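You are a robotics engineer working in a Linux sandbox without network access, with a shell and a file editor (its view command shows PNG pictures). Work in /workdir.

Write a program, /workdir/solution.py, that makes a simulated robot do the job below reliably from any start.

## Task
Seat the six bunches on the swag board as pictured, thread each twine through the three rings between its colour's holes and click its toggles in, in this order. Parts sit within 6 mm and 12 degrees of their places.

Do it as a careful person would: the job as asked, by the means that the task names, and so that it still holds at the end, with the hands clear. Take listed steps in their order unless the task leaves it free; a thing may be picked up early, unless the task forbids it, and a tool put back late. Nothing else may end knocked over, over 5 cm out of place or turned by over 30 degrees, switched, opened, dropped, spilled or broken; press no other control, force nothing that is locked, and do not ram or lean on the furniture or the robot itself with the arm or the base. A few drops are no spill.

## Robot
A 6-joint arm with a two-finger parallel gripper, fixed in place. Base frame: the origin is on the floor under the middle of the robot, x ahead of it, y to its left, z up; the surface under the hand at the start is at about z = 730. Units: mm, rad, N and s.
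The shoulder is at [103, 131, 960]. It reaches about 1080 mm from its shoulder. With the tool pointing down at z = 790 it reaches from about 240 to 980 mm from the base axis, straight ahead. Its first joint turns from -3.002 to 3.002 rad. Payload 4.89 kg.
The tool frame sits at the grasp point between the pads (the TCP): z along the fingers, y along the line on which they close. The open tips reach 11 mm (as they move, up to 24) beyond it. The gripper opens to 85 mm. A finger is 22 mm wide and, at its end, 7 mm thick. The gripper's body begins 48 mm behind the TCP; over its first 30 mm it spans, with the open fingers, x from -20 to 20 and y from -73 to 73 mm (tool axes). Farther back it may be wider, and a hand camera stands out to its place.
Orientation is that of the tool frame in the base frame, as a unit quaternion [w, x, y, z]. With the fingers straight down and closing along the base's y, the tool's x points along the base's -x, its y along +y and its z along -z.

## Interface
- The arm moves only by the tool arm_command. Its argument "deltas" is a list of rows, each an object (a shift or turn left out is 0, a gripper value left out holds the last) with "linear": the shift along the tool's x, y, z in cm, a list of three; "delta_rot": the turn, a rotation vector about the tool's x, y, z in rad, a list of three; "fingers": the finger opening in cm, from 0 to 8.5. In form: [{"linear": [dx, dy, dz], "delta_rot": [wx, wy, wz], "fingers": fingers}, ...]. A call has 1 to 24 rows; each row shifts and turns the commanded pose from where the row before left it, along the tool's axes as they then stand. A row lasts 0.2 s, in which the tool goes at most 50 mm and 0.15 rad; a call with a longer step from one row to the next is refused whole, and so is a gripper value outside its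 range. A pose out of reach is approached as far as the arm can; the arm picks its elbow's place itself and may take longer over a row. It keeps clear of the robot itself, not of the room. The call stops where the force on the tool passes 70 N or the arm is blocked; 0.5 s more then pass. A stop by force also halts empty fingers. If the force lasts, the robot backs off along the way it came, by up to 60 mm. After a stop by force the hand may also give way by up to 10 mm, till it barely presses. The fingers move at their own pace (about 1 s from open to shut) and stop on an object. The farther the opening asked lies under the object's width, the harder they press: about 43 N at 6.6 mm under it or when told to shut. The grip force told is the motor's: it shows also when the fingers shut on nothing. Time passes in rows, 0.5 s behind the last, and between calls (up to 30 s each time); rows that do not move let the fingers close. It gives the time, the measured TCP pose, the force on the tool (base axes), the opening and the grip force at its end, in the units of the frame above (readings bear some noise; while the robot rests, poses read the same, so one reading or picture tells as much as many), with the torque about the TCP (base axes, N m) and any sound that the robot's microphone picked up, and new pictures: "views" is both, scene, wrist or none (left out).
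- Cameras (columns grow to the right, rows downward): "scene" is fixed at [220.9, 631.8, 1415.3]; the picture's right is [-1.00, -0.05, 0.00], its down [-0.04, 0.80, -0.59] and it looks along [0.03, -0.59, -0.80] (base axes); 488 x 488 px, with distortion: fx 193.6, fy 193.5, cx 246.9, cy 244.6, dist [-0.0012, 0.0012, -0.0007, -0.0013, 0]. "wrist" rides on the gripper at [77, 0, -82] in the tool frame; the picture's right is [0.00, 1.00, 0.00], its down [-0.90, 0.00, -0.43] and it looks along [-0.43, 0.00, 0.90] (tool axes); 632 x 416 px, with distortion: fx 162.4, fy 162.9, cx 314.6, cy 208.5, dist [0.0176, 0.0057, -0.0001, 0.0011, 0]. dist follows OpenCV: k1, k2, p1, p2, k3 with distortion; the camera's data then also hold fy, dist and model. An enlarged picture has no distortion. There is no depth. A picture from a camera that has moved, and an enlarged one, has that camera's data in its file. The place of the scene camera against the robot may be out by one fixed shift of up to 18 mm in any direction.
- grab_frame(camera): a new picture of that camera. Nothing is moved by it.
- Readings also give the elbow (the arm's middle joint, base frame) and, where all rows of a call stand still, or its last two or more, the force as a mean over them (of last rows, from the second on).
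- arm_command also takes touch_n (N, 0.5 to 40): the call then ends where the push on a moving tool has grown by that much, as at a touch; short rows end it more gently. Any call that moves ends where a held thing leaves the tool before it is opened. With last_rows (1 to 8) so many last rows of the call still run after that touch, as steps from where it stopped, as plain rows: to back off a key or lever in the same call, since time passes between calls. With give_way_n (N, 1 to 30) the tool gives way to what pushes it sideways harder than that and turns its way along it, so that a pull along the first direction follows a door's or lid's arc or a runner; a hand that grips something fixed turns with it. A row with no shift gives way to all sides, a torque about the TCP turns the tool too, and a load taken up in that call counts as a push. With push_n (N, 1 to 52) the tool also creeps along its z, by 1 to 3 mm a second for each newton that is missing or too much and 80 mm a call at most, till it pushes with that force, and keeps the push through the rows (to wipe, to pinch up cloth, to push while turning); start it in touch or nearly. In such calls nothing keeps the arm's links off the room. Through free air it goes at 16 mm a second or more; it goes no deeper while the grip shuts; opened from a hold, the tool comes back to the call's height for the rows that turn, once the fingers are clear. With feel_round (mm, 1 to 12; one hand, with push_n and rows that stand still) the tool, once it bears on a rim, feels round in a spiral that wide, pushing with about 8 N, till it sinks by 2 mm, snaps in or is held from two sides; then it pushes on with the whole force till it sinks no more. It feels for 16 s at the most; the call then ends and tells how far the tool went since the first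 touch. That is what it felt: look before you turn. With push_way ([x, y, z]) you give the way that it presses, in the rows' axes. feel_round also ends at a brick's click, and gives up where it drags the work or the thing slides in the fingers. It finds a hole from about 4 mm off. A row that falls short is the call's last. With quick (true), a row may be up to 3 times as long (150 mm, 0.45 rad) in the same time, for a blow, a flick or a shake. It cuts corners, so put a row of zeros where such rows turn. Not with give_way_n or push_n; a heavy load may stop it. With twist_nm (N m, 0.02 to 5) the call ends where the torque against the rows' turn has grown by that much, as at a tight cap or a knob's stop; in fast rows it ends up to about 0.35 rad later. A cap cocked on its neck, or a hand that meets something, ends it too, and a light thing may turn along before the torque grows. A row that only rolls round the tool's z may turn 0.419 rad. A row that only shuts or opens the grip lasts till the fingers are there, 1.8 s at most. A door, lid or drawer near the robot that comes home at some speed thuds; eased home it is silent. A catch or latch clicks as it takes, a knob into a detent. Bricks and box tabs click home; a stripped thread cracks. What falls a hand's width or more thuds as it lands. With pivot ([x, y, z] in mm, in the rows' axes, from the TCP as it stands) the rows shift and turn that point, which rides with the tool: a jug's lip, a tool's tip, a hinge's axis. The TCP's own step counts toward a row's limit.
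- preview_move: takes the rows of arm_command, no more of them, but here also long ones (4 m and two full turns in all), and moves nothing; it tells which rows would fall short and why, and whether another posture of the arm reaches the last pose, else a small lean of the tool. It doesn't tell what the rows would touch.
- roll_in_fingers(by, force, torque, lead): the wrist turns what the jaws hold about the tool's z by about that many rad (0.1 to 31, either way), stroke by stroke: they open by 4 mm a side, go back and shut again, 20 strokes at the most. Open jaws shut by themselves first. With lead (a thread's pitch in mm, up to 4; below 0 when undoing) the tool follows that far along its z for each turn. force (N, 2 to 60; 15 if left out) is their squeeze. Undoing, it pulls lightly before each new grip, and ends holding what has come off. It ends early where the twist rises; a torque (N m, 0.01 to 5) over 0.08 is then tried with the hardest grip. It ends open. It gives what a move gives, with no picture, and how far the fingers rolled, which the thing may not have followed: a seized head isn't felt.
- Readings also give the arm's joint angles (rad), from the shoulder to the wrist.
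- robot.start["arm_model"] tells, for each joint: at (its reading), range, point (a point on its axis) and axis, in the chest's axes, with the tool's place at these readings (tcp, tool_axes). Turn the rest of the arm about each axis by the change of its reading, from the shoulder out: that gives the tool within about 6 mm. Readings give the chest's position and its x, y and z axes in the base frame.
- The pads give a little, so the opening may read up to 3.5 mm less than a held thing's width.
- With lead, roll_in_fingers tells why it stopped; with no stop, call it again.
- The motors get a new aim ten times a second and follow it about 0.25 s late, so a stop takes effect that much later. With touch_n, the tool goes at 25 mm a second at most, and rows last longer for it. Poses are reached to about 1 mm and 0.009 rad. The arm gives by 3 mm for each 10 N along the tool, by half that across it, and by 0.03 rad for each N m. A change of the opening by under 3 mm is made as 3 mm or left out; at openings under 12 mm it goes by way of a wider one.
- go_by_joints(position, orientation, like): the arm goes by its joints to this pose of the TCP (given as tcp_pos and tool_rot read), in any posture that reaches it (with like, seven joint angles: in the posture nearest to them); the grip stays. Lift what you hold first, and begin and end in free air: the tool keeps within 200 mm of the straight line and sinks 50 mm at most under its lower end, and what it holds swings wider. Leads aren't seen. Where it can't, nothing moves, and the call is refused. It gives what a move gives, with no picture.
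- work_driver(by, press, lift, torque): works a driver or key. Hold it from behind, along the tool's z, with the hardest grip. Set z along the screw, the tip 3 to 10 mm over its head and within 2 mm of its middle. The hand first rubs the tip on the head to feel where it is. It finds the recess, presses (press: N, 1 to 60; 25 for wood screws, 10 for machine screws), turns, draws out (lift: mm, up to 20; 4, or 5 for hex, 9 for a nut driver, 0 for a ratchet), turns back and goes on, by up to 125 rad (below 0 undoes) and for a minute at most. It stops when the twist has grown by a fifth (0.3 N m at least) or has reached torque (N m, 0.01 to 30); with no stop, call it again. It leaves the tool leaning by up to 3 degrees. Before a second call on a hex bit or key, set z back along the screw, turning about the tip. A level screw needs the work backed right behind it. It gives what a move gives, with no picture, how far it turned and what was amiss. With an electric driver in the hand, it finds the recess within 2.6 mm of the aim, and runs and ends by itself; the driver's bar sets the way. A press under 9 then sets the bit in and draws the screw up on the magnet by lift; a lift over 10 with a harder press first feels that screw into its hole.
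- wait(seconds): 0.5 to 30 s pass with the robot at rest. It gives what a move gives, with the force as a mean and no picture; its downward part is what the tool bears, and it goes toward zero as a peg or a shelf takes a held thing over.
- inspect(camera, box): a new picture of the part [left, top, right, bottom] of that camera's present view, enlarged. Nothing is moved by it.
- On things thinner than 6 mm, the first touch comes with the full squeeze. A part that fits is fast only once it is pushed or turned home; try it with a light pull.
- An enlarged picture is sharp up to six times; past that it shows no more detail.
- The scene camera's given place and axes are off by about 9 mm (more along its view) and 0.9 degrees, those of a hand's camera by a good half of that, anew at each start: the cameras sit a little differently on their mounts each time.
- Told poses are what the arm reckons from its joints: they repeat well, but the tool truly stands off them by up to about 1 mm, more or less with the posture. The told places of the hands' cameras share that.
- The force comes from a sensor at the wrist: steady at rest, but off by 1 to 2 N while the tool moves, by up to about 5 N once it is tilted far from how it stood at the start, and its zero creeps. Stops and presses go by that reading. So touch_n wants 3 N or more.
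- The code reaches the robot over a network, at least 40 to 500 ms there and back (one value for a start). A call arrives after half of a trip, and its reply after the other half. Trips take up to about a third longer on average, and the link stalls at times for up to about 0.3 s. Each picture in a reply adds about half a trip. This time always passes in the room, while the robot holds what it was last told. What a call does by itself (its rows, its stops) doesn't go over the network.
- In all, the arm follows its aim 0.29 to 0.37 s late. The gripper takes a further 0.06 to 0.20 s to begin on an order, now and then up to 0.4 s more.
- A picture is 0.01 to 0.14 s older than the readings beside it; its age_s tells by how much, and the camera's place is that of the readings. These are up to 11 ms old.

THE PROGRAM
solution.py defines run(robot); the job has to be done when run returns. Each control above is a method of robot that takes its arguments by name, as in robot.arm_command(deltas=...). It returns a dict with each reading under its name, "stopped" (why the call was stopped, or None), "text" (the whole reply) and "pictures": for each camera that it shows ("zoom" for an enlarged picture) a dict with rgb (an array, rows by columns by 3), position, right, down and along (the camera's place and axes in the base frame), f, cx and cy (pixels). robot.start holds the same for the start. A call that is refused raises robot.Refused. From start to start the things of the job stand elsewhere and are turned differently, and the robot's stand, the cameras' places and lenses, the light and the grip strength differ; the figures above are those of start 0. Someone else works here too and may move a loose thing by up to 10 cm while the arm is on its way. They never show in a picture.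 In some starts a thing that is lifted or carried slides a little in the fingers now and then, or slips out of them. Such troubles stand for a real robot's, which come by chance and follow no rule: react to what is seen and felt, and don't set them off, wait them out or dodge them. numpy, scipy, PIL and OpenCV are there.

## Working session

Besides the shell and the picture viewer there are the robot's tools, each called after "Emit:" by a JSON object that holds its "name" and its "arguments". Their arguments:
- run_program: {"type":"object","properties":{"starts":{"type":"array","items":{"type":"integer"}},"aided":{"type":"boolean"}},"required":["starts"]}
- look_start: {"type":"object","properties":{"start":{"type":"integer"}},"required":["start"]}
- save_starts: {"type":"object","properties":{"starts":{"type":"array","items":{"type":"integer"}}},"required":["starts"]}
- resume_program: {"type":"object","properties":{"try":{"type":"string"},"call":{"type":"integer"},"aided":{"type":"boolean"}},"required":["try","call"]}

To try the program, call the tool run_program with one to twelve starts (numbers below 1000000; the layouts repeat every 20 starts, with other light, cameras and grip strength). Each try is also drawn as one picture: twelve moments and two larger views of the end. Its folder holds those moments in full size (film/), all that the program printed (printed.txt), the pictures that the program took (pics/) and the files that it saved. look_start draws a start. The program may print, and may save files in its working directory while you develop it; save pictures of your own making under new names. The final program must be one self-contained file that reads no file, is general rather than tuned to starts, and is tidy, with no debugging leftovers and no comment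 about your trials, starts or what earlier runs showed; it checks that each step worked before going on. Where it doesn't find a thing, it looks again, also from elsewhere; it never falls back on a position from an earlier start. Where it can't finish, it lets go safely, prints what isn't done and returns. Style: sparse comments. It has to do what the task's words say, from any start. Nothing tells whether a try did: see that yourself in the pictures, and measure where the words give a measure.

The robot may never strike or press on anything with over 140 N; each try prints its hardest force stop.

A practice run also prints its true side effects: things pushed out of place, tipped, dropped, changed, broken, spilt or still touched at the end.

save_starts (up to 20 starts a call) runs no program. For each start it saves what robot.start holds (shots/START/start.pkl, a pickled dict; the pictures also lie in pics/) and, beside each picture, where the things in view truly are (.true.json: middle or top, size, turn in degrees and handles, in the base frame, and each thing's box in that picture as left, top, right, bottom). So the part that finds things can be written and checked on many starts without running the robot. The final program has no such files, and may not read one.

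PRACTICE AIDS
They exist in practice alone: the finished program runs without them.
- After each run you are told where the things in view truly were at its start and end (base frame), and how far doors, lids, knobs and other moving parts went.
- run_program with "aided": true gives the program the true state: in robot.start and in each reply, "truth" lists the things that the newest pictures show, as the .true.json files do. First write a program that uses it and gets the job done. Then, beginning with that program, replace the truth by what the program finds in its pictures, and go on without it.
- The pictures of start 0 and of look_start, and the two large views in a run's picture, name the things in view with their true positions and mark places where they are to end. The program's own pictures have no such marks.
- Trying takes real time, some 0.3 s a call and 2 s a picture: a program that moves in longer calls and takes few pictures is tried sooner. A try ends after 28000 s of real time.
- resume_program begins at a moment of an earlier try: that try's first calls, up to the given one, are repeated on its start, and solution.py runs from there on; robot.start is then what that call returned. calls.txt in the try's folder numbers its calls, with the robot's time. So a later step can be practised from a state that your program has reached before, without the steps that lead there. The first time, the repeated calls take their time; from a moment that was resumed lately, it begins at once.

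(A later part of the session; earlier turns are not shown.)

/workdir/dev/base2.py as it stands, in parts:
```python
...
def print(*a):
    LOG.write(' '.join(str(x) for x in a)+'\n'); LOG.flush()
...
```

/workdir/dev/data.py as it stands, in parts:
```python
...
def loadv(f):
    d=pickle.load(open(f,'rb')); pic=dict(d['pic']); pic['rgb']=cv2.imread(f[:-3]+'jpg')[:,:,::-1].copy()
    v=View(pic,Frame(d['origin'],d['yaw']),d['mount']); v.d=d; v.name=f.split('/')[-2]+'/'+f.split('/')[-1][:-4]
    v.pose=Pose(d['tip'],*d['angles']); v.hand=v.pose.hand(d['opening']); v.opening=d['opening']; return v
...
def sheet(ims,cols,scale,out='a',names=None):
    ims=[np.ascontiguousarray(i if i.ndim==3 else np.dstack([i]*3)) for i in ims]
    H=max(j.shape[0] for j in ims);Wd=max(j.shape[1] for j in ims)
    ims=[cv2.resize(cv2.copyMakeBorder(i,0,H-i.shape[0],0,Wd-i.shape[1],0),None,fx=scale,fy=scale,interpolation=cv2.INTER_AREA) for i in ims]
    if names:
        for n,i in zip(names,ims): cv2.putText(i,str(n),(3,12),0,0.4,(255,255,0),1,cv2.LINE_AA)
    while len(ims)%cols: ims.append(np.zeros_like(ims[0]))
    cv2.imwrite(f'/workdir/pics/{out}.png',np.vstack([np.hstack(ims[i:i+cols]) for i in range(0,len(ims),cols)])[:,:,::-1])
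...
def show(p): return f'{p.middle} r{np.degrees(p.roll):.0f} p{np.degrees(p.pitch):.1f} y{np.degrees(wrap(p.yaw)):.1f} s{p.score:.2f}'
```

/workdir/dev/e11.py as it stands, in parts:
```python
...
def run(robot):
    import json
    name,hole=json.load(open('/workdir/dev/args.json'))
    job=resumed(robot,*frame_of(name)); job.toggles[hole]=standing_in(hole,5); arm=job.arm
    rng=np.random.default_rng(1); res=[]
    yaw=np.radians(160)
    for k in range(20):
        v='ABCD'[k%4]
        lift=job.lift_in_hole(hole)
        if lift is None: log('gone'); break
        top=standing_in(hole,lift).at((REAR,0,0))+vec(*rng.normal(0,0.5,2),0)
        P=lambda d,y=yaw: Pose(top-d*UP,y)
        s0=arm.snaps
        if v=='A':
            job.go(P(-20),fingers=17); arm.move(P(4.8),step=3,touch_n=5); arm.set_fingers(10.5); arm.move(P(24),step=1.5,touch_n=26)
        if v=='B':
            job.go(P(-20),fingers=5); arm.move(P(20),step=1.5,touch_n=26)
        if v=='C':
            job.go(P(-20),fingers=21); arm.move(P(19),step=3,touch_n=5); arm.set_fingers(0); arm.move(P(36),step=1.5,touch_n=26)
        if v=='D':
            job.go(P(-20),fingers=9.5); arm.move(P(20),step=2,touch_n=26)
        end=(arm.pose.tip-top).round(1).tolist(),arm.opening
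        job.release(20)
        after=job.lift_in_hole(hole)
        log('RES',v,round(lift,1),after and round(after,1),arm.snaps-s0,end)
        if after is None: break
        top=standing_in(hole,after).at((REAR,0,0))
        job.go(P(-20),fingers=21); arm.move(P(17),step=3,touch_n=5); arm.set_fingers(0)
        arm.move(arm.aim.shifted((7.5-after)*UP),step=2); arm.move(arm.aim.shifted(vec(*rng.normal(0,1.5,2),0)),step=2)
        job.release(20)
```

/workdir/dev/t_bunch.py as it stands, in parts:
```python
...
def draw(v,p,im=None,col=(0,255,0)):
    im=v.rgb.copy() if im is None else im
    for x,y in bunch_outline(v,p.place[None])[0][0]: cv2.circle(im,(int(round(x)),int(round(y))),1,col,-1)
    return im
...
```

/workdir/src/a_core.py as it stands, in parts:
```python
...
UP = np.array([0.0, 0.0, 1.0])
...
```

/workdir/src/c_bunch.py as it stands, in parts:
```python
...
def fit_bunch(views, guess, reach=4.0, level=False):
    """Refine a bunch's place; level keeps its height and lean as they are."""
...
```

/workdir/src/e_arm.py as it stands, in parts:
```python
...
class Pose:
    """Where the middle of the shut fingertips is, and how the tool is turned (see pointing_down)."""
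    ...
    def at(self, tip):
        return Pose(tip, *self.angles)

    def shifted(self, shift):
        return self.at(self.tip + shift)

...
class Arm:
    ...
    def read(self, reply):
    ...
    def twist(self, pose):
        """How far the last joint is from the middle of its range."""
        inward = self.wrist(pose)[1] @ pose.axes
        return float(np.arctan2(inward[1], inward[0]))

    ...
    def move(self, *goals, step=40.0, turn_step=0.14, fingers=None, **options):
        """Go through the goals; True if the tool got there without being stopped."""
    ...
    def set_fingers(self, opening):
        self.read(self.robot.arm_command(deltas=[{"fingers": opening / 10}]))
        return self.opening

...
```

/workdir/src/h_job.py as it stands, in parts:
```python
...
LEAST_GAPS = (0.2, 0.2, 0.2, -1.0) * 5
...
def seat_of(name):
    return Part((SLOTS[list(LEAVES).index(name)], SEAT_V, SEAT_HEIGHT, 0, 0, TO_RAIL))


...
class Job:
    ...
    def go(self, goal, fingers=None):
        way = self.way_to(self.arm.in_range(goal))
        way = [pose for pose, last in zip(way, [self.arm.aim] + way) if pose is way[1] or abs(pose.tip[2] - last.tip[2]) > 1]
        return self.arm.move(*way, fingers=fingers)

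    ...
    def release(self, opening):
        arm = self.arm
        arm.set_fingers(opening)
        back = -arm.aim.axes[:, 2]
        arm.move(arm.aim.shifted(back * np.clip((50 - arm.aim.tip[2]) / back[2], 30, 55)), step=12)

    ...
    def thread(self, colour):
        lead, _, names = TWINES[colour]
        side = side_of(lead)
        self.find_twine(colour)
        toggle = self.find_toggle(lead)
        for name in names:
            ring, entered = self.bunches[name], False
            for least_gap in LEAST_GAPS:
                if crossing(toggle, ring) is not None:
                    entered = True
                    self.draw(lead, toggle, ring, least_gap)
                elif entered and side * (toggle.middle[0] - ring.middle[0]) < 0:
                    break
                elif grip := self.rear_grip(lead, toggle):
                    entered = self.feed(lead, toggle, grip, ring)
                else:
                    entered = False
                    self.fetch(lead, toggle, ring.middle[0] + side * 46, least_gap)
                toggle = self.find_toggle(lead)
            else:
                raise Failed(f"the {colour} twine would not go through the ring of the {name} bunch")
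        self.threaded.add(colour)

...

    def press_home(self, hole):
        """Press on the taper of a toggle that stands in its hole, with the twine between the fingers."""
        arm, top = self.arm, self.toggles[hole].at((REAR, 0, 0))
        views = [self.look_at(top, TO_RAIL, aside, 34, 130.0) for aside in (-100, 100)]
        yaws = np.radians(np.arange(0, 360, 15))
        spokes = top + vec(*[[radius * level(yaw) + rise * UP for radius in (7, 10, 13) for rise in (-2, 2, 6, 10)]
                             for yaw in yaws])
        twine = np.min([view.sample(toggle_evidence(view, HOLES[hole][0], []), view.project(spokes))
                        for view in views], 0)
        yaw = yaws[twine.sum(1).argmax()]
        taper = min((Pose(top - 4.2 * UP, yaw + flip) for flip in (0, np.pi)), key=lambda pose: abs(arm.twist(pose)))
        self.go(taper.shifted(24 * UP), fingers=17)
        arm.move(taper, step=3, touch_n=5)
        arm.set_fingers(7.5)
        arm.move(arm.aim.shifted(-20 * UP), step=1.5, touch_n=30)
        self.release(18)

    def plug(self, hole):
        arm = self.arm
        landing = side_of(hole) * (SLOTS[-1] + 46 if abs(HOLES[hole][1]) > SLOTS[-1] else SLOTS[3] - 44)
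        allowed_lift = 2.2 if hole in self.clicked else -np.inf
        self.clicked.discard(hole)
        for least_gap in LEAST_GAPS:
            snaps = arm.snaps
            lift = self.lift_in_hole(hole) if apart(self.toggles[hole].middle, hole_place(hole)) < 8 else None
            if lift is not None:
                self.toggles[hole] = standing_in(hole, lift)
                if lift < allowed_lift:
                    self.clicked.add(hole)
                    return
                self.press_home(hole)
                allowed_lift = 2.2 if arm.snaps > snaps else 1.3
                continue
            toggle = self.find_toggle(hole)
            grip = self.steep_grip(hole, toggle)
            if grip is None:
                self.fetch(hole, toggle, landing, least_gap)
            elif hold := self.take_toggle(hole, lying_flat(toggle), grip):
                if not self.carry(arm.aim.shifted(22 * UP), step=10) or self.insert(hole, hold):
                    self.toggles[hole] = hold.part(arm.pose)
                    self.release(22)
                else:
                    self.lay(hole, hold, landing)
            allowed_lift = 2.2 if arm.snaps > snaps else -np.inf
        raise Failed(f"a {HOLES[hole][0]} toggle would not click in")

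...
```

Emit:
{"name": "resume_program", "arguments": {"try": "022_start1", "call": 485, "aided": false}}

```text
start 1: the program ran to its end; ended at 795 s after 46 calls; force stops 0; side effects: none; picture: runs/025_start1/film.png
truly, at the start (base frame, mm): ringed willow bunch middle [610.0, -508.0, 759.0], turned 45.0 degrees; ringed bud bunch middle [759.0, -359.0, 759.0], turned 45.0 degrees; ringed berry bunch middle [462.0, -656.0, 759.0], turned 45.0 degrees; ringed fern bunch middle [833.0, -285.0, 759.0], turned 45.0 degrees; ringed heather bunch middle [536.0, -582.0, 759.0], turned 45.0 degrees; ringed eucalyptus bunch middle [684.0, -433.0, 759.0], turned 45.0 degrees; red twine middle [322.0, -661.0, 743.0]; red toggle middle [404.0, -775.0, 747.0], turned 45.0 degrees; red toggle middle [435.0, -744.0, 747.0], turned 45.0 degrees; blue twine middle [838.0, -145.0, 743.0]; blue toggle middle [951.0, -227.0, 747.0], turned 45.0 degrees; blue toggle middle [920.0, -258.0, 747.0], turned 45.0 degrees
truly, at the end (base frame, mm): ringed willow bunch middle [333.0, -546.0, 759.0], turned 45.0 degrees; ringed bud bunch middle [397.0, -482.0, 759.0], turned 45.0 degrees; ringed berry bunch middle [459.0, -417.0, 759.0], turned 45.0 degrees; ringed fern bunch middle [594.0, -282.0, 759.0], turned 45.0 degrees; ringed heather bunch middle [657.0, -218.0, 759.0], turned 46.0 degrees; ringed eucalyptus bunch middle [720.0, -155.0, 759.0], turned 45.0 degrees; red twine middle [333.0, -470.0, 756.0]; red toggle middle [224.0, -535.0, 767.0], turned -165.0 degrees; red toggle middle [448.0, -311.0, 769.0], turned 106.0 degrees; blue twine middle [652.0, -156.0, 752.0]; blue toggle middle [711.0, -47.0, 767.0], turned -105.0 degrees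; blue toggle middle [510.0, -269.0, 763.0], turned -81.0 degrees; swag board middle [580.0, -404.0, 743.0], turned 45.0 degrees
```

```bash
cd /workdir && grep -E 'RES|gone|CRASH|DONE' runs/025_start1/log.txt
```

```text
RES A 5.5 -0.7 1 ([-0.4, 0.1, -23.2], 13.2)
RES B 7.3 -0.4 0 ([-0.3, -1.1, -8.5], 3.6)
gone
DONE
```

```bash
cd /workdir && python3 - <<'E'
p='dev/e11.py'; s=open(p).read()
s=s.replace("v='ABCD'[k%4]","v='EAC'[k%3]").replace("range(20)","range(15)")
s=s.replace("        if v=='B':","        if v=='E':\n            job.go(P(-20),fingers=17); arm.move(P(5.2),step=3,touch_n=5); arm.set_fingers(9.3); arm.move(P(24),step=1.5,touch_n=26)\n        if v=='B':")
s=s.replace("(7.5-after)","(6.2-after)").replace("rng.normal(0,1.5,2)","rng.normal(0,1.0,2)")
open(p,'w').write(s)
E
dev/mk e11
```

```text
(no output)
```

Emit:
{"name": "resume_program", "arguments": {"try": "022_start1", "call": 485, "aided": false}}

```text
start 1: the program ran to its end; ended at 1277 s after 317 calls; force stops 0; side effects: none; picture: runs/026_start1/film.png
truly, at the start (base frame, mm): ringed willow bunch middle [610.0, -508.0, 759.0], turned 45.0 degrees; ringed bud bunch middle [759.0, -359.0, 759.0], turned 45.0 degrees; ringed berry bunch middle [462.0, -656.0, 759.0], turned 45.0 degrees; ringed fern bunch middle [833.0, -285.0, 759.0], turned 45.0 degrees; ringed heather bunch middle [536.0, -582.0, 759.0], turned 45.0 degrees; ringed eucalyptus bunch middle [684.0, -433.0, 759.0], turned 45.0 degrees; red twine middle [322.0, -661.0, 743.0]; red toggle middle [404.0, -775.0, 747.0], turned 45.0 degrees; red toggle middle [435.0, -744.0, 747.0], turned 45.0 degrees; blue twine middle [838.0, -145.0, 743.0]; blue toggle middle [951.0, -227.0, 747.0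], turned 45.0 degrees; blue toggle middle [920.0, -258.0, 747.0], turned 45.0 degrees
truly, at the end (base frame, mm): ringed willow bunch middle [334.0, -546.0, 759.0], turned 45.0 degrees; ringed bud bunch middle [397.0, -482.0, 759.0], turned 45.0 degrees; ringed berry bunch middle [460.0, -417.0, 759.0], turned 45.0 degrees; ringed fern bunch middle [594.0, -283.0, 759.0], turned 45.0 degrees; ringed heather bunch middle [657.0, -219.0, 759.0], turned 46.0 degrees; ringed eucalyptus bunch middle [721.0, -156.0, 759.0], turned 45.0 degrees; red twine middle [333.0, -470.0, 756.0]; red toggle middle [448.0, -311.0, 769.0], turned 106.0 degrees; blue twine middle [648.0, -155.0, 757.0]; blue toggle middle [711.0, -47.0, 767.0], turned -105.0 degrees; blue toggle middle [487.0, -272.0, 773.0], turned -35.0 degrees; swag board middle [580.0, -404.0, 743.0], turned 45.0 degrees
```

```bash
cd /workdir && grep -E 'RES|gone|CRASH|DONE|SOUND' runs/026_start1/log.txt
```

```text
RES E 5.4 4.9 0 ([0.4, -2.3, -5.9], 9.2)
   SOUND ['heard: snap']
RES A 6.1 -0.6 1 ([0.0, -0.9, -9.2], 7.6)
RES C 6.5 -0.6 0 ([-0.4, 0.0, -28.4], 12.8)
RES E 6.0 -0.5 0 ([-0.1, -0.9, -8.4], 6.4)
RES A 6.6 -0.5 0 ([0.6, -0.2, -21.5], 12.8)
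RES C 6.5 -0.5 0 ([0.0, -0.2, -28.4], 12.8)
RES E 5.7 -0.4 0 ([0.1, -0.3, -8.3], 7.6)
RES A 5.9 -0.5 0 ([0.0, -0.3, -23.2], 12.8)
RES C 6.7 -0.1 0 ([-0.7, -0.9, -28.0], 12.8)
RES E 6.4 4.7 0 ([0.3, -0.5, -20.0], 13.2)
RES A 5.7 -0.5 0 ([-0.1, -0.7, -8.9], 7.6)
RES C 6.4 -0.3 0 ([0.0, -0.3, -28.4], 12.8)
RES E 5.9 -0.3 0 ([0.3, -1.0, -12.0], 10.8)
RES A 6.1 -0.7 0 ([0.3, -0.2, -20.9], 12.8)
RES C 6.3 -0.4 0 ([0.0, -0.1, -28.1], 12.8)
DONE
```

```bash
cd /workdir && python3 - <<'E'
p='src/h_job.py'; s=open(p).read()
s=s.replace('''    def press_home(self, hole):
        """Press on the taper of a toggle that stands in its hole, with the twine between the fingers."""''','''    def press_home(self, hole, by_taper):
        """Push a toggle that stands in its hole home, by its body or its taper, with the twine between the fingers."""''')
a=s.index('        taper = min((Pose(top - 4.2'); b=s.index('    def plug(self')
s=s[:a]+'''        depth, opening = (4.8, 10.5) if by_taper else (18.0, 0.0)
        grip = min((Pose(top - depth * UP, yaw + flip) for flip in (0, np.pi)), key=lambda pose: abs(arm.twist(pose)))
        self.go(grip.at(top + 20 * UP), fingers=21)
        arm.move(grip, step=3, touch_n=5)
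        arm.set_fingers(opening)
        arm.move(grip.shifted(-18 * UP), step=1.5, touch_n=26)
        self.release(21)

'''+s[b:]
s=s.replace('''        for least_gap in LEAST_GAPS:
            snaps = arm.snaps''','''        for attempt, least_gap in enumerate(LEAST_GAPS):
            snaps = arm.snaps''').replace("self.press_home(hole)","self.press_home(hole, attempt % 2 == 0)")
open(p,'w').write(s)
E
for s in 4 1 5 18; do echo == $s; awk '/>> .* thread/{p=1} p' runs/022_start$s/log.txt | grep -B2 -E 'measure_bunch =' | grep -v -E ' move |^--' | sed -e 's/array//g; s/  */ /g' | awk '/look/{v=$3} /measure_bunch =/{print v, $0}' | cut -c1-150; done; cat dev/t_bunch.py
```

```text
== 4
v090 << #342 measure_bunch = [-277.9 126.1 16.3] r-9 p11.3 y84.8 s0.53 | willow err [ -7.2 0.4 -11.3] 0 0
v093 << #356 measure_bunch = [-275.3 126.2 18. ] r2 p11.0 y85.6 s0.56 | willow err [-5.2 1.8 -9.3] 0 0
v096 << #370 measure_bunch = [-277.2 124.6 15.5] r-8 p9.8 y84.6 s0.54 | willow err [ -8.1 -0. -10.8] 0 0
v099 << #384 measure_bunch = [-274.7 127. 18.3] r1 p7.6 y86.4 s0.54 | willow err [-3.2 1.3 -6. ] -1 0
v102 << #398 measure_bunch = [-275.3 125.9 18.4] r1 p7.1 y87.9 s0.57 | willow err [-2.6 1.5 -5.5] 0 0
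v105 << #412 measure_bunch = [-276.1 125.9 17.6] r3 p10.3 y86.4 s0.57 | willow err [-4.7 2. -9.1] 0 0
v108 << #426 measure_bunch = [-274.5 126.1 18.2] r0 p4.2 y88.7 s0.61 | willow err [-1.8 0.7 -3. ] 0 0
v110 << #430 measure_bunch = [-184. 127. 17.9] r-0 p-0.7 y89.6 s0.71 | bud err [-0.3 0.8 1.1] 0 0
v112 << #434 measure_bunch = [-95. 127.1 17.9] r-0 p-0.6 y89.4 s0.73 | berry err [-0.5 0.8 1. ] 0 0
v114 << #438 measure_bunch = [ 94.7 127.8 17.5] r-0 p-0.4 y89.9 s0.71 | fern err [-0.7 0.7 0.5] 0 0
v116 << #442 measure_bunch = [184.5 128.1 17.8] r0 p-0.5 y90.1 s0.71 | heather err [-1.1 1. 0.8] 0 0
v118 << #446 measure_bunch = [274.5 127.8 17.6] r0 p-0.6 y90.1 s0.71 | eucalyptus err [-0.9 1.4 0.7] 0 0
v140 << #534 measure_bunch = None
v143 << #540 measure_bunch = [-274.5 126.6 17.7] r0 p-0.7 y90.3 s0.70 | willow err [-0.4 1.1 0.9] 0 0
v145 << #544 measure_bunch = [-184.2 127. 17.8] r0 p-0.3 y89.7 s0.74 | bud err [-0.4 0.7 0.7] 0 0
v147 << #548 measure_bunch = [-95.1 126.8 18.2] r0 p-0.9 y89.6 s0.75 | berry err [-0.4 0.5 1.6] 0 0
v149 << #552 measure_bunch = [ 94.6 127.6 18.1] r-0 p-0.8 y89.9 s0.72 | fern err [-0.7 0.5 1.4] 0 0
v151 << #556 measure_bunch = [184.4 127.9 17.9] r0 p-0.4 y90.0 s0.72 | heather err [-1.3 0.8 0.7] 0 0
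v153 << #560 measure_bunch = [274.6 127.8 17.4] r0 p-0.8 y90.0 s0.73 | eucalyptus err [-1. 1.4 0.7] 0 0
== 1
v090 << #342 measure_bunch = [-276.1 126.4 13.7] r0 p4.7 y88.1 s0.51 | willow err [-3.1 -0.2 -8.3] 0 0
v093 << #356 measure_bunch = [-274.9 125.9 17.9] r1 p-0.2 y89.7 s0.70 | willow err [1. 0.6 0.3] 0 0
v095 << #360 measure_bunch = [-185.1 126.1 17.6] r0 p-1.0 y90.3 s0.71 | bud err [0.7 0.7 0.6] 0 0
v097 << #364 measure_bunch = [-95. 127.7 17.9] r1 p-0.6 y90.3 s0.73 | berry err [1. 0.2 0.6] 0 0
v099 << #368 measure_bunch = [ 95.5 127.6 17.6] r0 p-0.4 y90.0 s0.70 | fern err [0.3 0. 0.2] 0 0
v101 << #372 measure_bunch = [184.4 128.5 17.7] r0 p-0.2 y90.8 s0.70 | heather err [ 1. -0.5 0.1] 1 0
v103 << #376 measure_bunch = [275. 127.9 17.7] r1 p-0.4 y90.1 s0.69 | eucalyptus err [ 1.1 -0.4 0.2] 0 0
v140 << #515 measure_bunch = [-276.9 125.7 13.2] r0 p5.5 y87.4 s0.52 | willow err [-3.1 0.6 -9.6] 0 0
v143 << #529 measure_bunch = [-275. 127.5 18. ] r1 p-0.3 y90.1 s0.73 | willow err [ 0.4 -0. 0.4] 0 0
v145 << #533 measure_bunch = [-185. 125.9 17.7] r1 p0.1 y90.6 s0.70 | bud err [ 1.2 0.6 -0.2] 0 0
v147 << #537 measure_bunch = [-94.7 127.5 17.9] r0 p-0.6 y90.2 s0.72 | berry err [ 1.2 -0.1 0.6] 0 0
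v149 << #541 measure_bunch = [ 95.4 127.6 17.7] r1 p-0.6 y90.4 s0.70 | fern err [0.7 0. 0.4] 0 0
v151 << #545 measure_bunch = [184.4 128.2 17.8] r0 p-0.8 y90.7 s0.72 | heather err [ 0.1 -0.1 0.7] 1 0
v153 << #549 measure_bunch = [274.9 127.8 18.2] r0 p-0.2 y90.0 s0.71 | eucalyptus err [ 0.9 -0.5 0.5] 0 0
== 5
v090 << #342 measure_bunch = [-277.1 124.9 14. ] r-5 p12.3 y84.5 s0.54 | willow err [ -7.5 -1. -14. ] 0 0
v093 << #356 measure_bunch = [-275.8 129.3 18.4] r1 p4.0 y89.7 s0.59 | willow err [-0.8 0. -2.2] 1 0
v095 << #360 measure_bunch = [-184.6 127. 17.7] r0 p-0.4 y89.9 s0.71 | bud err [0. 0.4 1.1] 0 0
v097 << #364 measure_bunch = [-94.6 127.8 17.5] r1 p-0.7 y90.3 s0.73 | berry err [0.7 0.6 1.1] 0 0
v099 << #368 measure_bunch = [ 95.6 127.2 17.3] r0 p-0.4 y90.1 s0.71 | fern err [1.1 0. 0.7] 0 0
v101 << #372 measure_bunch = [184.7 127.9 17.5] r0 p-0.7 y90.8 s0.71 | heather err [1.1 0.1 1.2] 1 0
v103 << #376 measure_bunch = [275.2 127.2 17.6] r1 p-0.3 y90.5 s0.70 | eucalyptus err [1.5 0.2 0.9] 0 0
v125 << #466 measure_bunch = [-275.7 129.2 17.3] r0 p-1.3 y90.7 s0.73 | willow err [ 0.2 -0.2 1.5] 1 0
v127 << #470 measure_bunch = [-184.6 126.8 17.5] r0 p-0.7 y89.8 s0.72 | bud err [-0. 0.3 1.1] 0 0
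v129 << #474 measure_bunch = [-94.4 127.6 17.7] r1 p-0.2 y90.2 s0.73 | berry err [0.7 0.4 0.9] 0 0
v131 << #478 measure_bunch = [ 95.6 127.1 17.5] r0 p-0.8 y90.1 s0.72 | fern err [0.4 0.7 1.3] 0 0
v133 << #482 measure_bunch = [184.7 127.8 17.5] r0 p-0.6 y91.0 s0.71 | heather err [1.3 0. 1.1] 1 0
v135 << #486 measure_bunch = [275.3 127.2 17.6] r0 p-0.5 y90.4 s0.72 | eucalyptus err [1.5 0.2 1.1] 0 0
== 18
v097 << #362 measure_bunch = [-275.7 127.8 18.1] r1 p0.1 y90.0 s0.69 | willow err [-0.7 2.4 0.1] 0 0
v099 << #366 measure_bunch = [-185.5 127.5 17.6] r0 p-0.7 y89.4 s0.72 | bud err [-0.9 2.8 0.3] 0 0
v101 << #370 measure_bunch = [-95.8 128. 18.4] r1 p0.9 y90.4 s0.70 | berry err [-0.8 1.9 -0.3] 0 0
v103 << #374 measure_bunch = [ 94.9 129.9 18. ] r1 p-0.9 y88.6 s0.71 | fern err [-1.1 2.3 0.9] -1 0
v105 << #378 measure_bunch = [184.4 128. 17.7] r0 p-0.6 y90.0 s0.69 | heather err [-0.3 2.4 0.4] 0 0
v107 << #382 measure_bunch = None
v110 << #388 measure_bunch = None
v113 << #394 measure_bunch = None
v118 << #404 measure_bunch = [274.5 127.2 18. ] r0 p0.2 y90.7 s0.66 | eucalyptus err [-0. 1.7 -0. ] 0 0
v140 << #495 measure_bunch = [-275.4 128. 17.8] r1 p-0.7 y89.7 s0.71 | willow err [-0.7 2.6 0.5] 0 0
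v142 << #499 measure_bunch = [-185.5 127.2 17.7] r0 p0.1 y89.7 s0.71 | bud err [-0.6 2.5 -0.3] 0 0
v144 << #503 measure_bunch = [-95.7 128.1 18. ] r0 p-0.7 y89.7 s0.71 | berry err [-1.2 2. 0.7] 0 0
v146 << #507 measure_bunch = [ 95.1 129.6 17.7] r0 p-0.6 y88.4 s0.72 | fern err [-1.1 2. 0.4] -1 0
v148 << #511 measure_bunch = [184.5 128.1 17.5] r0 p-0.5 y90.0 s0.69 | heather err [-0.1 2.6 -0. ] 0 0
v150 << #515 measure_bunch = [274.4 127.1 17.6] r0 p-0.0 y90.7 s0.69 | eucalyptus err [-0.8 2.2 -0.3] 0 0
exec(open('/workdir/dev/data.py').read())
NM=dict(willow='teal',bud='white',berry='red',fern='green',heather='purple',eucalyptus='black')
def truth(v,n):
    t=[t for t in v.d['truth'] if t[0]==n]
    if not t: return None
    t=t[0]; y=np.radians(t[2]+90); return Part((*(t[1]+51.8*vec(np.cos(y),np.sin(y),0.005)),0,0,y))
def draw(v,p,im=None,col=(0,255,0)):
    im=v.rgb.copy() if im is None else im
    for x,y in bunch_outline(v,p.place[None])[0][0]: cv2.circle(im,(int(round(x)),int(round(y))),1,col,-1)
    return im
if __name__=='__main__':
  import collections
  st=collections.defaultdict(list)
  for f in select('008_*',lambda d:d['tag'].endswith('survey') or d['tag']=='end'):
    v=loadv(f)
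    for n,c in NM.items():
        t=truth(v,n)
        if t is None: continue
        L=find_leaves([v],c)
        st[n].append(np.r_[((L[0][1]-t.middle)@t.axes)[:2],100*L[0][0],100*L[1][0] if len(L)>1 else 0] if L else np.r_[999,999,0,0])
  for n,r in st.items(): r=np.array(r); print(n,r.min(0),np.median(r,0),r.max(0))
  ims=[];R=[]
  for f in select('008_*',lambda d:d['tag'].endswith('above')):
    v=loadv(f); n=v.d['tag'].split()[0]; t=truth(v,n); t0=time.time()
    F=bunch_round_leaves(v,t.at(LEAF_OFFSET)+vec(3,-4,0))
    R.append(np.r_[((F[0].middle-t.middle)@t.axes)[:2],np.degrees(wrap(F[0].yaw-t.yaw)),[100*p.score for p in F],time.time()-t0])
    if len(R)%7==0: ims.append(draw(v,F[0])); 
  R=np.array(R); print(R.min(0),np.median(R,0),R.max(0),sep='\n')
  for k in ('pre','seated'):
    R=[]
    for f in select('008_*',lambda d:d['tag'].endswith(k)):
        v=loadv(f); n=v.d['tag'].split()[0]; t=truth(v,n); t0=time.time()
        F=fit_bunch([v],Part(t.place+vec(2,-2,0,0,0,0.04)),level=True)
        R.append(np.r_[((F.middle-t.middle)@t.axes)[:2],np.degrees(wrap(F.yaw-t.yaw)),100*F.score,time.time()-t0])
        if len(R)%12==0: im=draw(v,F); im[v.free<0.5]//=2; im[v.free<0.5,0]+=60; ims.append(im)
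    R=np.array(R); print(k,R.min(0),np.median(R,0),R.max(0),sep='\n')
  im=loadv('/workdir/runs/008_start0/v009.pkl'); i=im.rgb.copy(); i[im.free<0.5,0]=200; ims.append(i)
  sheet(ims,3,0.7)
```

```bash
cd /workdir && cat > dev/t_b2.py <<'E'
exec(open('/workdir/dev/t_bunch.py').read().split("if __name__")[0])
ims=[]
for r,n,name in (('022_start4',89,'teal'),('022_start1',139,'teal'),('022_start18',106,'black')):
    vs=[loadv(f'/workdir/runs/{r}/v{k:03d}.pkl') for k in (n,n+1)]
    seat=seat_of(name); f=fit_bunch(vs,seat,6.0); g=fit_bunch(vs,seat,2.5,level=True)
    print(r,show(f),'|',show(g))
    for v in vs:
        ims.append(draw(v,g,draw(v,f,col=(255,0,0)),(0,255,0)))
        ims.append(np.uint8(255*np.linalg.norm(v.edges,axis=-1)))
sheet(ims,4,0.75)
E
python3 dev/t_b2.py
```

```text
022_start4 [-277.9  125.8   15.5] r-7 p10.3 y85.0 s0.53 | [-275.2  127.9   17.8] r0 p0.0 y89.5 s0.72
022_start1 [-274.6  125.9   17.5] r1 p-0.0 y89.7 s0.68 | [-274.6  125.9   17.8] r0 p0.0 y89.6 s0.67
022_start18 [275.3 126.5  10.9] r7 p6.5 y99.7 s0.46 | [274.3 127.3  17.8] r0 p0.0 y90.5 s0.65
```

View /workdir/pics/a.png

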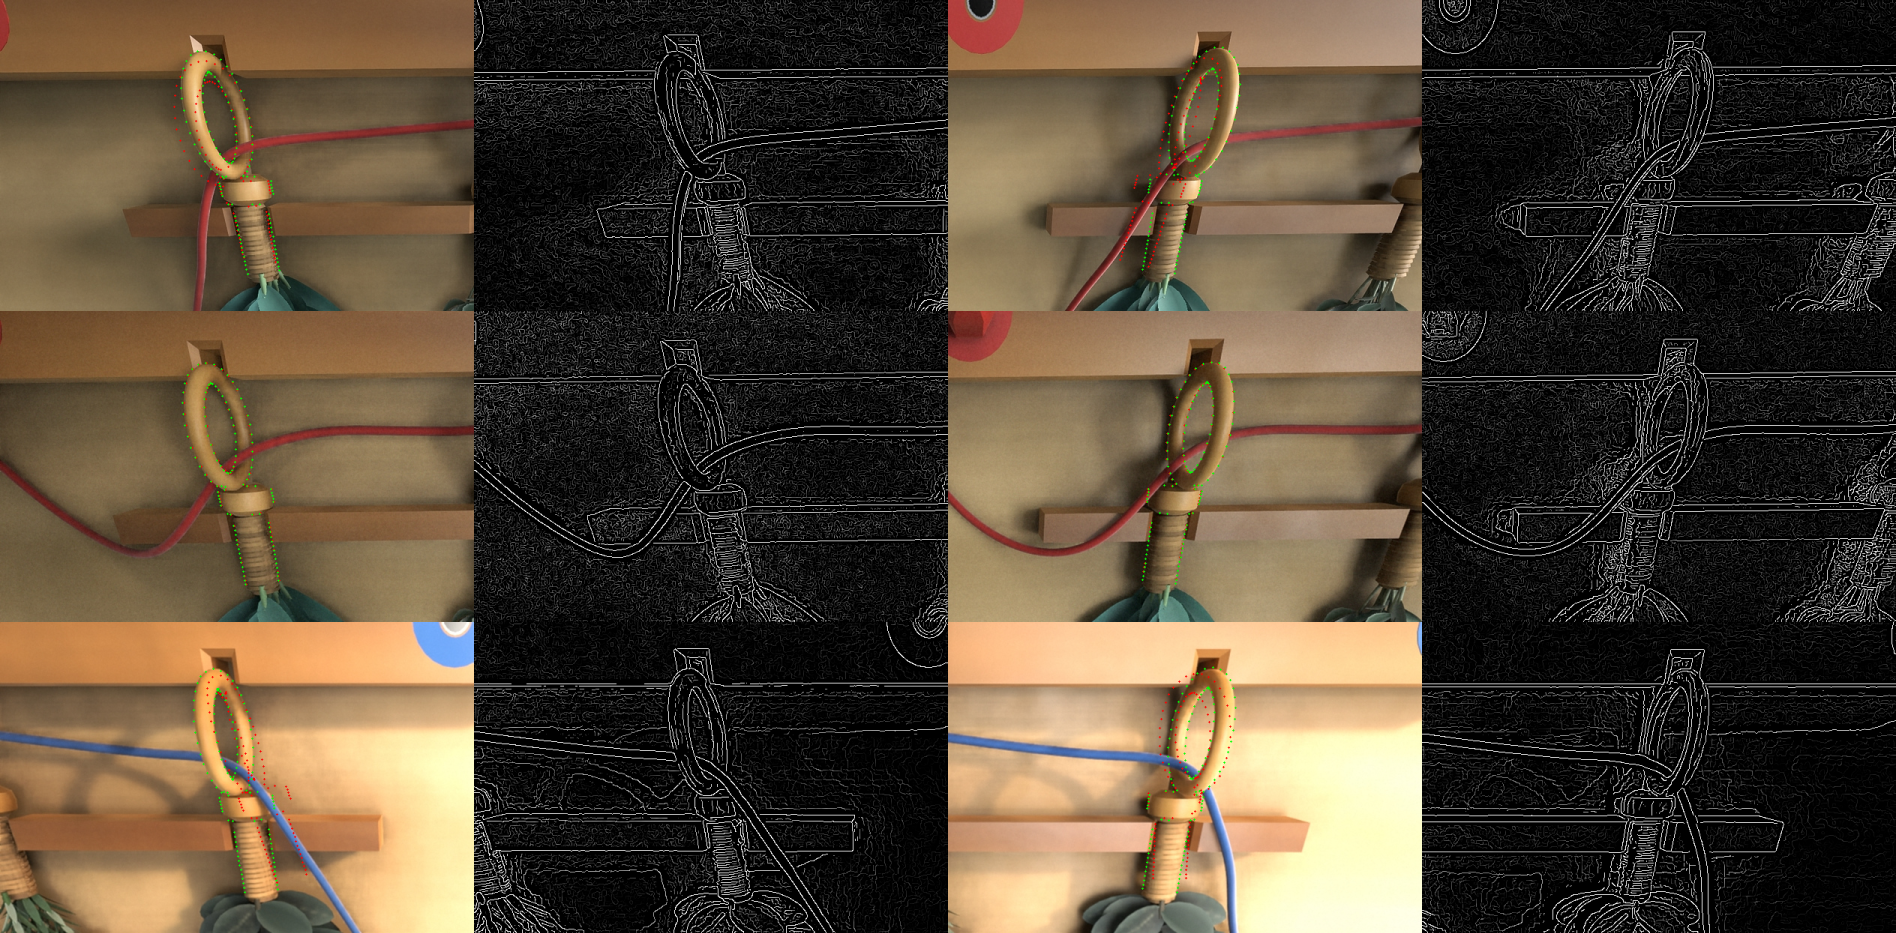

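```bash
cd /workdir && awk '/>> .* thread/{p=1} /seat teal/{if(p)exit} p' runs/022_start3/log.txt | grep -E '^[^#]|STOP|fingers 0' | sed -e 's/array//g; s/  */ /g; s/stopped in row/row/; s/the force on the tool changed by as much as was ask/touch/' | cut -c1-170 | head -90
```

```text
>> #143 thread red
<< #147 measure_toggle = [-342.7 -134.1 6.5] r0 p0.0 y-90.0 s0.98 | red toggle err [-0.3 -0.6 0.9] 0 90
>> #148 feed 1 [-342.7 -134.1 6.5] r0 p0.0 y-90.0 s0.98 Pose([-342.7 -123.6 3.5],[270. 0. 0.]) [-275.5 128.1 17.6] r0 p-0.2 y90.0 s0.77
#152 fingers 0 7.6 32.0 F [ 1.2 2.5 14. ]
<< #154 take = None
<< #154 feed = False
<< #158 measure_toggle = [-351. -134.4 6.5] r0 p0.0 y-85.2 s0.98 | red toggle err [-0.2 0.2 0.9] 5 90
>> #159 feed 1 [-351. -134.4 6.5] r0 p0.0 y-85.2 s0.98 Pose([-351.9 -123.9 3.5],[274.8 0. 0. ]) [-275.5 128.1 17.6] r0 p-0.2 y90.0 s0.77
#163 fingers 0 14.7 31.6 F [0.7 0.4 0.9]
<< #163 take = Hold([10.6 -0. -2.7],0)
<< #168 feed = True
<< #172 measure_toggle = [-283.2 127.7 10.1] r-9 p21.9 y-9.8 s0.99 | red toggle err [-0.7 -1. 0.2] 104 112
>> #172 draw 1 [-283.2 127.7 10.1] r-9 p21.9 y-9.8 s0.99 [-275.5 128.1 17.6] r0 p-0.2 y90.0 s0.77 0.20
<< #173 best_grip = [Pose([-256.5 122.3 15.3],[-12.8 -1.9 -7.4]), pin, 12.00]
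#177 fingers 0 6.0 29.8 F [-0.1 0.5 -0.2]
<< #177 take = Hold([-26.7 0. 5.6],-24)
>> #179 lay 1 Hold([-26.7 0. 5.6],-24) -231.51
<< #188 measure_toggle = [-231.1 156. 22.5] r0 p0.0 y-0.4 s0.99 | red toggle err [-1.3 -1. 0.9] 90 90
>> #189 feed 1 [-231.1 156. 22.5] r0 p0.0 y-0.4 s0.99 Pose([-241.6 156.1 19.5],[-0.4 0. 0. ]) [-185.5 127.2 17.7] r0 p-0.7 y90.2 s0.79
#193 fingers 0 14.7 31.6 F [-0.7 0.4 1.1]
<< #193 take = Hold([10.4 0. -2.8],-0)
<< #198 feed = True
<< #202 measure_toggle = [-194. 125.6 9.9] r-5 p20.0 y5.2 s0.98 | red toggle err [-1.4 -1. -0.2] 118 111
>> #202 draw 1 [-194. 125.6 9.9] r-5 p20.0 y5.2 s0.98 [-185.5 127.2 17.7] r0 p-0.7 y90.2 s0.79 0.20
<< #203 best_grip = [Pose([-167.2 130.9 14.9],[17.3 -0.8 29.9]), pin, 12.00]
#207 fingers 0 5.5 30.0 F [ 0.7 -0.6 0.5]
<< #207 take = Hold([-27.5 -0. 6.5],-24)
>> #209 lay 1 Hold([-27.5 -0. 6.5],-24) -141.54
<< #218 measure_toggle = [-139.8 157.9 22.5] r0 p0.0 y0.3 s1.00 | red toggle err [-0.9 -1.1 0.9] 90 90
>> #219 feed 1 [-139.8 157.9 22.5] r0 p0.0 y0.3 s1.00 Pose([-150.3 157.8 19.5],[0.3 0. 0. ]) [-95.7 128.3 18.2] r0 p-0.2 y90.2 s0.79
#223 fingers 0 14.7 32.1 F [ 0.2 -0.2 0.7]
<< #223 take = Hold([10.6 0. -3.4],0)
<< #228 feed = True
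<< #232 measure_toggle = [-104.1 127. 10.1] r-21 p17.8 y0.7 s0.98 | red toggle err [-1.4 -0.9 -0.1] 85 109
>> #232 draw 1 [-104.1 127. 10.1] r-21 p17.8 y0.7 s0.98 [-95.7 128.3 18.2] r0 p-0.2 y90.2 s0.79 0.20
<< #233 best_grip = [Pose([-78.2 130.1 13.6],[11.5 -3.2 30.3]), pin, 12.00]
#237 fingers 0 6.0 30.2 F [ 0.5 -1. 1.1]
<< #237 take = Hold([-25.3 0. 5. ],-24)
>> #239 lay 1 Hold([-25.3 0. 5. ],-24) -51.67
CANNOT Pose([-37.3 177.5 19.5],[ 55.6 -20.2 0. ])
<< #252 measure_toggle = [-51.7 155.7 22.5] r0 p0.0 y4.1 s0.99 | red toggle err [-0.9 -0.9 0.9] 94 90
>> #252 thread blue
<< #257 measure_toggle = [ 343.3 -134.5 6.5] r0 p0.0 y-90.2 s0.95 | blue toggle err [-0.2 -0.8 0.9] 0 90
>> #258 feed 2 [ 343.3 -134.5 6.5] r0 p0.0 y-90.2 s0.95 Pose([ 343.3 -124. 3.5],[269.8 0. 0. ]) [274.6 127.3 17.6] r0 p-0.2 y90.3 s0.79
#262 fingers 0 14.7 32.1 F [ 0.3 -0.3 0.3]
<< #262 take = Hold([10.4 0. -3.4],0)
<< #267 feed = True
<< #271 measure_toggle = [284.1 124.9 10.5] r11 p19.1 y173.9 s0.96 | blue toggle err [ 0.3 -1.5 1.4] -92 109
>> #271 draw 2 [284.1 124.9 10.5] r11 p19.1 y173.9 s0.96 [274.6 127.3 17.6] r0 p-0.2 y90.3 s0.79 0.20
<< #272 best_grip = [Pose([257.3 130.6 15.1],[162.3 -1.7 -30. ]), pin, 12.00]
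#276 fingers 0 6.0 29.9 F [ 1. -0.6 1.1]
<< #276 take = Hold([-27.2 0. 5.8],-24)
>> #278 lay 2 Hold([-27.2 0. 5.8],-24) 230.61
<< #287 measure_toggle = [230.6 157.5 22.5] r0 p0.0 y-178.3 s0.98 | blue toggle err [ 0.4 -1.5 0.9] -89 90
>> #288 feed 2 [230.6 157.5 22.5] r0 p0.0 y-178.3 s0.98 Pose([241. 157.8 19.5],[181.7 0. 0. ]) [184.3 128. 17.5] r0 p-0.5 y89.9 s0.75
#292 fingers 0 14.7 31.5 F [-0.1 0. 0.7]
<< #292 take = Hold([10.7 0. -3.3],-0)
<< #297 feed = True
<< #301 measure_toggle = [191.9 128. 10.6] r-6 p27.2 y-166.7 s0.86 | blue toggle err [ 0.4 -0.8 1.1] -41 116
>> #301 draw 2 [191.9 128. 10.6] r-6 p27.2 y-166.7 s0.86 [184.3 128. 17.5] r0 p-0.5 y89.9 s0.75 0.20
<< #302 best_grip = [Pose([166.2 121.9 16. ],[-166.7 -8.8 0. ]), pin, 12.00]
#306 fingers 0 6.0 30.3 F [0.6 0.5 0.4]
<< #306 take = Hold([-25.5 -0. 9.5],-36)
>> #308 lay 2 Hold([-25.5 -0. 9.5],-36) 140.32
<< #317 measure_toggle = [139.2 156.8 22.5] r0 p0.0 y-177.6 s0.98 | blue toggle err [ 0.1 -1.2 0.9] -88 90
>> #318 feed 2 [139.2 156.8 22.5] r0 p0.0 y-177.6 s0.98 Pose([149.7 157.3 19.5],[182.4 0. 0. ]) [ 94.5 128.1 17.8] r0 p-0.6 y90.1 s0.77
#322 fingers 0 15.2 31.9 F [ 0.5 -0.6 -0.1]
<< #322 take = Hold([10. 0. -2.7],-0)
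<< #327 feed = True
<< #331 measure_toggle = [102.3 128.1 10.4] r-1 p25.9 y-178.4 s0.88 | blue toggle err [ 0.6 -0.9 0.8] -52 116
>> #331 draw 2 [102.3 128.1 10.4] r-1 p25.9 y-178.4 s0.88 [ 94.5 128.1 17.8] r0 p-0.6 y90.1 s0.77 0.20
<< #332 best_grip = [Pose([ 76.8 128.2 16.9],[178. 2.1 -7.2]), pin, 12.00]
#336 fingers 0 6.0 30.2 F [ 0.6 -0.7 0.9]
<< #336 take = Hold([-26.1 0. 5.9],-24)
>> #338 lay 2 Hold([-26.1 0. 5.9],-24) 50.50
CANNOT Pose([ 35.5 178.4 20.1],[124.4 -20. 0. ])
<< #351 measure_toggle = [ 51.2 154.9 22.5] r0 p0.0 y178.6 s0.97 | blue toggle err [ 0.1 -0.9 0.9] -92 90
```

```bash
cd /workdir && grep -B12 -A8 '>> .* tow' runs/022_start0/log.txt | grep -v look | sed -e 's/array//g; s/  */ /g; s/stopped in row/row/; s/the force on the tool changed by as much as was ask/touch/' | cut -c1-170; echo; grep -B5 -A8 -E 'STOP.*(left|slip|lost)' runs/022_start18/log.txt | grep -v look| sed -e 's/array//g; s/  */ /g' | cut -c1-170
```

```text
#155 move [-291. 127.9 17.5] [ 0. -0. 0.] err [0.8 0.2 0.8] F [-0.3 -0.3 -0.8] o 15.1 258.8
#156 fingers 19.6 19.2 0.0 F [-0.1 -0.3 -0.6]
#157 move [-290.5 128. 50. ] [-0. -0. 0.] err [-0.1 -0.1 0.6] F [ 0. -0.1 -1. ] o 19.2 261.9
<< #157 feed = True
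#158 move [-337.9 80.3 73.9] [-0. 0. 0.] err [ 0. -0.5 -0.7] F [-0.1 -0.3 -0.5] o 26.4 263.6
#160 move [-332.8 172.7 73.9] [-0. 0. 0.] err [ 0. 0.1 -0. ] F [-0.1 -1. -0.9] o 26.4 265.6
<< #161 measure_toggle = [-277.4 126.7 12.3] r-7 p-8.2 y5.1 s1.00 | red toggle err [-2.3 0.8 -0.1] 98 83
>> #161 draw 1 [-277.4 126.7 12.3] r-7 p-8.2 y5.1 s1.00 [-275.4 128.2 17.8] r0 p-0.6 y89.9 s0.80 0.20
<< #161 best_grip = None
<< #161 best_grip = None
>> #161 tow 1 [-277.4 126.7 12.3] r-7 p-8.2 y5.1 s1.00 6.02
<< #162 best_grip = [Pose([-307. 124.7 11.8],[-176. -3.7 -7.9]), twine, 12.00]
#164 move [-306.6 119.7 48. ] [-176. -4. -8.] err [-0. -0. -0.1] F [-0.6 -0.1 -0.4] o 12.5 275.3
#166 move [-307. 124.7 11.8] [-176. -4. -8.] err [ 0.4 0.5 -0.2] F [-0.9 -0.6 -0.2] o 12.5 278.4
#167 fingers 0 1.2 42.5 F [-0.5 -0.4 -0.7]
#168 fingers 12.0 12.0 0.0 F [-0.4 -0.4 -0.3]
#169 move [-306.6 119.7 48. ] [-176. -4. -8.] err [-0.4 0.1 0.5] F [-0.6 -0. -0.8] o 12.0 282.8
<< #169 take = None

#109 move [-157.4 -43.1 49.8] [90. 0. 0.] err [0.5 0.2 0.6] F [-0.8 0.4 0.7] o 26.0 188.3
#111 move [-157.4 -43.1 19.8] [90. 0. 0.] err [ 0.3 -0.4 0.5] F [-0.8 0.1 0.3] o 26.0 190.9
#112 fingers 0 4.8 35.2 F [-0.8 0.1 0.1]
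<< #112 take = Hold([ 0.4 -0. 2.5],-1)
#113 move [-157.2 -43.2 66.3] [90. -0. 0.] err [0.3 0.4 0.5] F [-0.8 -0. -0.4] o 0.0 STOP stopped in row 5: the held thing left the tool; the commanded pose is 194.3
#114 fingers 20 20.0 0.0 F [-1.2 -0.2 -0.3]
#115 move [-156.9 -42.8 96.8] [90. -0. 0.] err [-0. -0.1 0. ] F [-0.6 0.4 -0.2] o 20.0 197.4
#116 move [ -87. -118.3 117.1] [90. 0. 0.] err [ 0.4 -0.1 -0.4] F [-1.1 0.4 0. ] o 26.0 199.1
#118 move [-227. -118.3 117.1] [90. 0. 0.] err [-0.5 0.1 -0.1] F [-0.5 0.1 0. ] o 26.0 201.2
<< #119 measure_bunch = None
>> #119 find_bunch purple
```

```bash
cd /workdir && f() { sed -e 's/array//g; s/  */ /g; s/stopped in row/row/; s/the force on the tool changed by as much as was ask/touch/' | cut -c1-170; }; sed -n '/<< #169 take/,/#195/p' runs/022_start0/log.txt | grep -E '^[^#]|STOP|fingers 0' | f; echo; awk '/>> .* plug/{p=1} /seat teal/{if(p)exit} p' runs/022_start3/log.txt | grep -E '^[^#]|STOP|fingers 0' | f; grep -h 'fingers 0 [0-2]\.' runs/0*/log.txt | awk '{print $4}' | sort -n | uniq -c | tr '\n' ' '
```

```text
<< #169 take = None
<< #169 tow = True
<< #174 measure_toggle = [-276.9 126.7 13. ] r-22 p-6.1 y1.7 s0.99 | red toggle err [-1.1 1.3 0.8] 94 82
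>> #174 draw 1 [-276.9 126.7 13. ] r-22 p-6.1 y1.7 s0.99 [-275.4 128.2 17.8] r0 p-0.6 y89.9 s0.80 0.20
<< #175 best_grip = [Pose([-249.6 128. 8.5],[-0. 5.7 15.9]), pin, 12.00]
#179 fingers 0 6.0 41.0 F [-0.7 -0.7 -0.4]
<< #179 take = Hold([-27.1 -0. -7.1],12)
>> #181 lay 1 Hold([-27.1 -0. -7.1],12) -231.43
#184 move [-203.5 156.5 21.7] [ 0. 12. 0.] err [-0.5 0.3 0.8] F [ 0.1 -0.4 1.5] o 6.0 STOP row 3: touche 308.1
<< #190 measure_toggle = [-232.2 160. 22.5] r0 p0.0 y2.1 s1.00 | red toggle err [-1.5 0.6 0.8] 92 90
>> #191 feed 1 [-232.2 160. 22.5] r0 p0.0 y2.1 s1.00 Pose([-242.7 159.7 19.5],[2.1 0. 0. ]) [-185.4 128.5 17.7] r-0 p-0.8 y90.1 s0.81
#195 fingers 0 14.9 42.8 F [-0.6 -0.3 0.1]

>> #375 plug 0
<< #379 measure_toggle = [-384. -121.3 6.5] r0 p0.0 y-102.2 s0.95 | red toggle err [-0.5 -0.7 0.9] -12 90
#384 fingers 0 14.7 31.9 F [-0.8 -0.7 0.1]
<< #384 take = Hold([-5.5 0. -1. ],52)
>> #385 insert 0 Hold([-5.5 0. -1. ],52)
#389 move [-344.6 161.7 11. ] [ 90. -38. 0.] err [ 0. 0.1 19.4] F [-0.9 -0.4 -0.5] o 14.7 STOP row 10: touch 534.1
 SOUND ['heard: snap']
#390 move [-344.6 161.8 8.4] [ 90. -38. -0.] err [-0.3 -0.1 16.4] F [-1.7 -0.1 1.2] o 14.7 STOP row 9: touche 536.6
<< #390 insert = True
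<< #396 lift_in_hole = 0.27
>> #396 plug 1
<< #400 measure_toggle = [-63.3 150.3 22.5] r0 p0.0 y17.9 s0.99 | red toggle err [-0.6 -1.3 0.9] 108 90
>> #400 fetch 1 [-63.3 150.3 22.5] r0 p0.0 y17.9 s0.99 -51.00 0.20
<< #401 best_grip = [Pose([-70.9 147.8 20. ],[17.9 0. 0. ]), body, 20.00]
#405 fingers 0 14.7 31.5 F [-0. -0.2 1. ]
<< #405 take = Hold([ 7.9 -0. -2.7],-0)
>> #406 lay 1 Hold([ 7.9 -0. -2.7],-0) -51.00
<< #418 measure_toggle = [-51.7 156.5 22.5] r0 p0.0 y54.7 s0.98 | red toggle err [-0.8 -0.7 0.9] 145 90
#423 fingers 0 14.7 32.0 F [ 1.6 -0.5 1.8]
<< #423 take = Hold([-5.9 -0. -0.8],52)
>> #424 insert 1 Hold([-5.9 -0. -0.8],52)
#427 move [-24.4 156.3 10.6] [-25. -38. -0.] err [ 0. 0.4 21.3] F [-0.1 -1.7 1.1] o 14.7 STOP row 9: touche 584.5
 SOUND ['heard: snap']
#428 move [-24.4 156.7 9.9] [-25. -38. -0.] err [ 0.4 -0.2 16.6] F [-0.5 -2. 2. ] o 14.7 STOP row 10: touch 587.0
<< #428 insert = True
<< #434 lift_in_hole = -0.07
>> #434 plug 3
<< #438 measure_toggle = [ 383.8 -119.2 6.5] r0 p0.0 y-76.7 s0.95 | blue toggle err [-0.8 -0.4 0.9] 13 90
#443 fingers 0 15.2 31.7 F [-0.4 0.3 0.3]
<< #443 take = Hold([-5.8 0. -0.9],52)
>> #444 insert 3 Hold([-5.8 0. -0.9],52)
#448 move [344.9 162.1 10.9] [ 90. -38. -0.] err [ 0.7 0.7 19.2] F [ 0.1 -0.1 0.3] o 14.7 STOP row 11: touch 626.0
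 SOUND ['heard: snap']
#449 move [345.6 162.8 8.1] [ 90. -38. -0.] err [-0.2 -0.2 16.6] F [2.1 2.1 1.2] o 14.7 STOP row 11: touch 628.8
<< #449 insert = True
<< #455 lift_in_hole = -0.20
>> #455 plug 2
<< #459 measure_toggle = [ 62.2 149.8 22.5] r0 p0.0 y163.1 s0.95 | blue toggle err [ 0.3 -0.8 0.9] -107 90
>> #459 fetch 2 [ 62.2 149.8 22.5] r0 p0.0 y163.1 s0.95 51.00 0.20
<< #460 best_grip = [Pose([ 69.9 147.5 20. ],[163.1 0. 0. ]), body, 20.00]
#464 fingers 0 9.7 32.0 F [ 1. 1.8 15.2]
<< #466 take = None
<< #470 measure_toggle = [ 62.2 150.1 22.5] r0 p0.0 y163.2 s0.97 | blue toggle err [ 0.2 -1.5 0.9] -107 90
>> #470 fetch 2 [ 62.2 150.1 22.5] r0 p0.0 y163.2 s0.97 51.00 0.20
<< #471 best_grip = [Pose([ 69.8 147.8 20. ],[163.2 0. 0. ]), body, 20.00]
#475 fingers 0 9.7 31.5 F [ 1.4 2. 15.4]
<< #477 take = None
<< #481 measure_toggle = [ 60.2 147.3 22.5] r0 p0.0 y157.3 s0.99 | blue toggle err [ 0.5 -0.9 0.9] -113 90
#486 fingers 0 14.7 32.2 F [ 0.5 -2.4 1.3]
<< #486 take = Hold([-5.4 0. -0.6],52)
>> #487 insert 2 Hold([-5.4 0. -0.6],52)
#490 move [ 24.1 158.1 10.9] [180. -38. 0.] err [ 0.1 0.5 20.5] F [0.7 0.2 1.4] o 14.7 STOP row 10: touch 686.4
 SOUND ['heard: snap']
#491 move [ 24.2 158.6 9.4] [180. -38. 0.] err [-0.1 0.4 13.1] F [0.8 1.1 2. ] o 14.7 STOP row 12: touch 689.4
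<< #491 insert = True
#494 move [143. 97.8 66. ] [90. 0. 0.] err [-95.6 41.3 -2.9] F [ 0. 0.7 -0.3] o 25.5 STOP None 694.9
#496 move [-87. 97.8 66. ] [90. 0. 0.] err [133. 39.9 -3.2] F [0.1 0.8 0.4] o 25.5 STOP None 696.0
<< #497 lift_in_hole = -0.43
      8 0.0       1 0.5       1 0.7       1 1.2 
```

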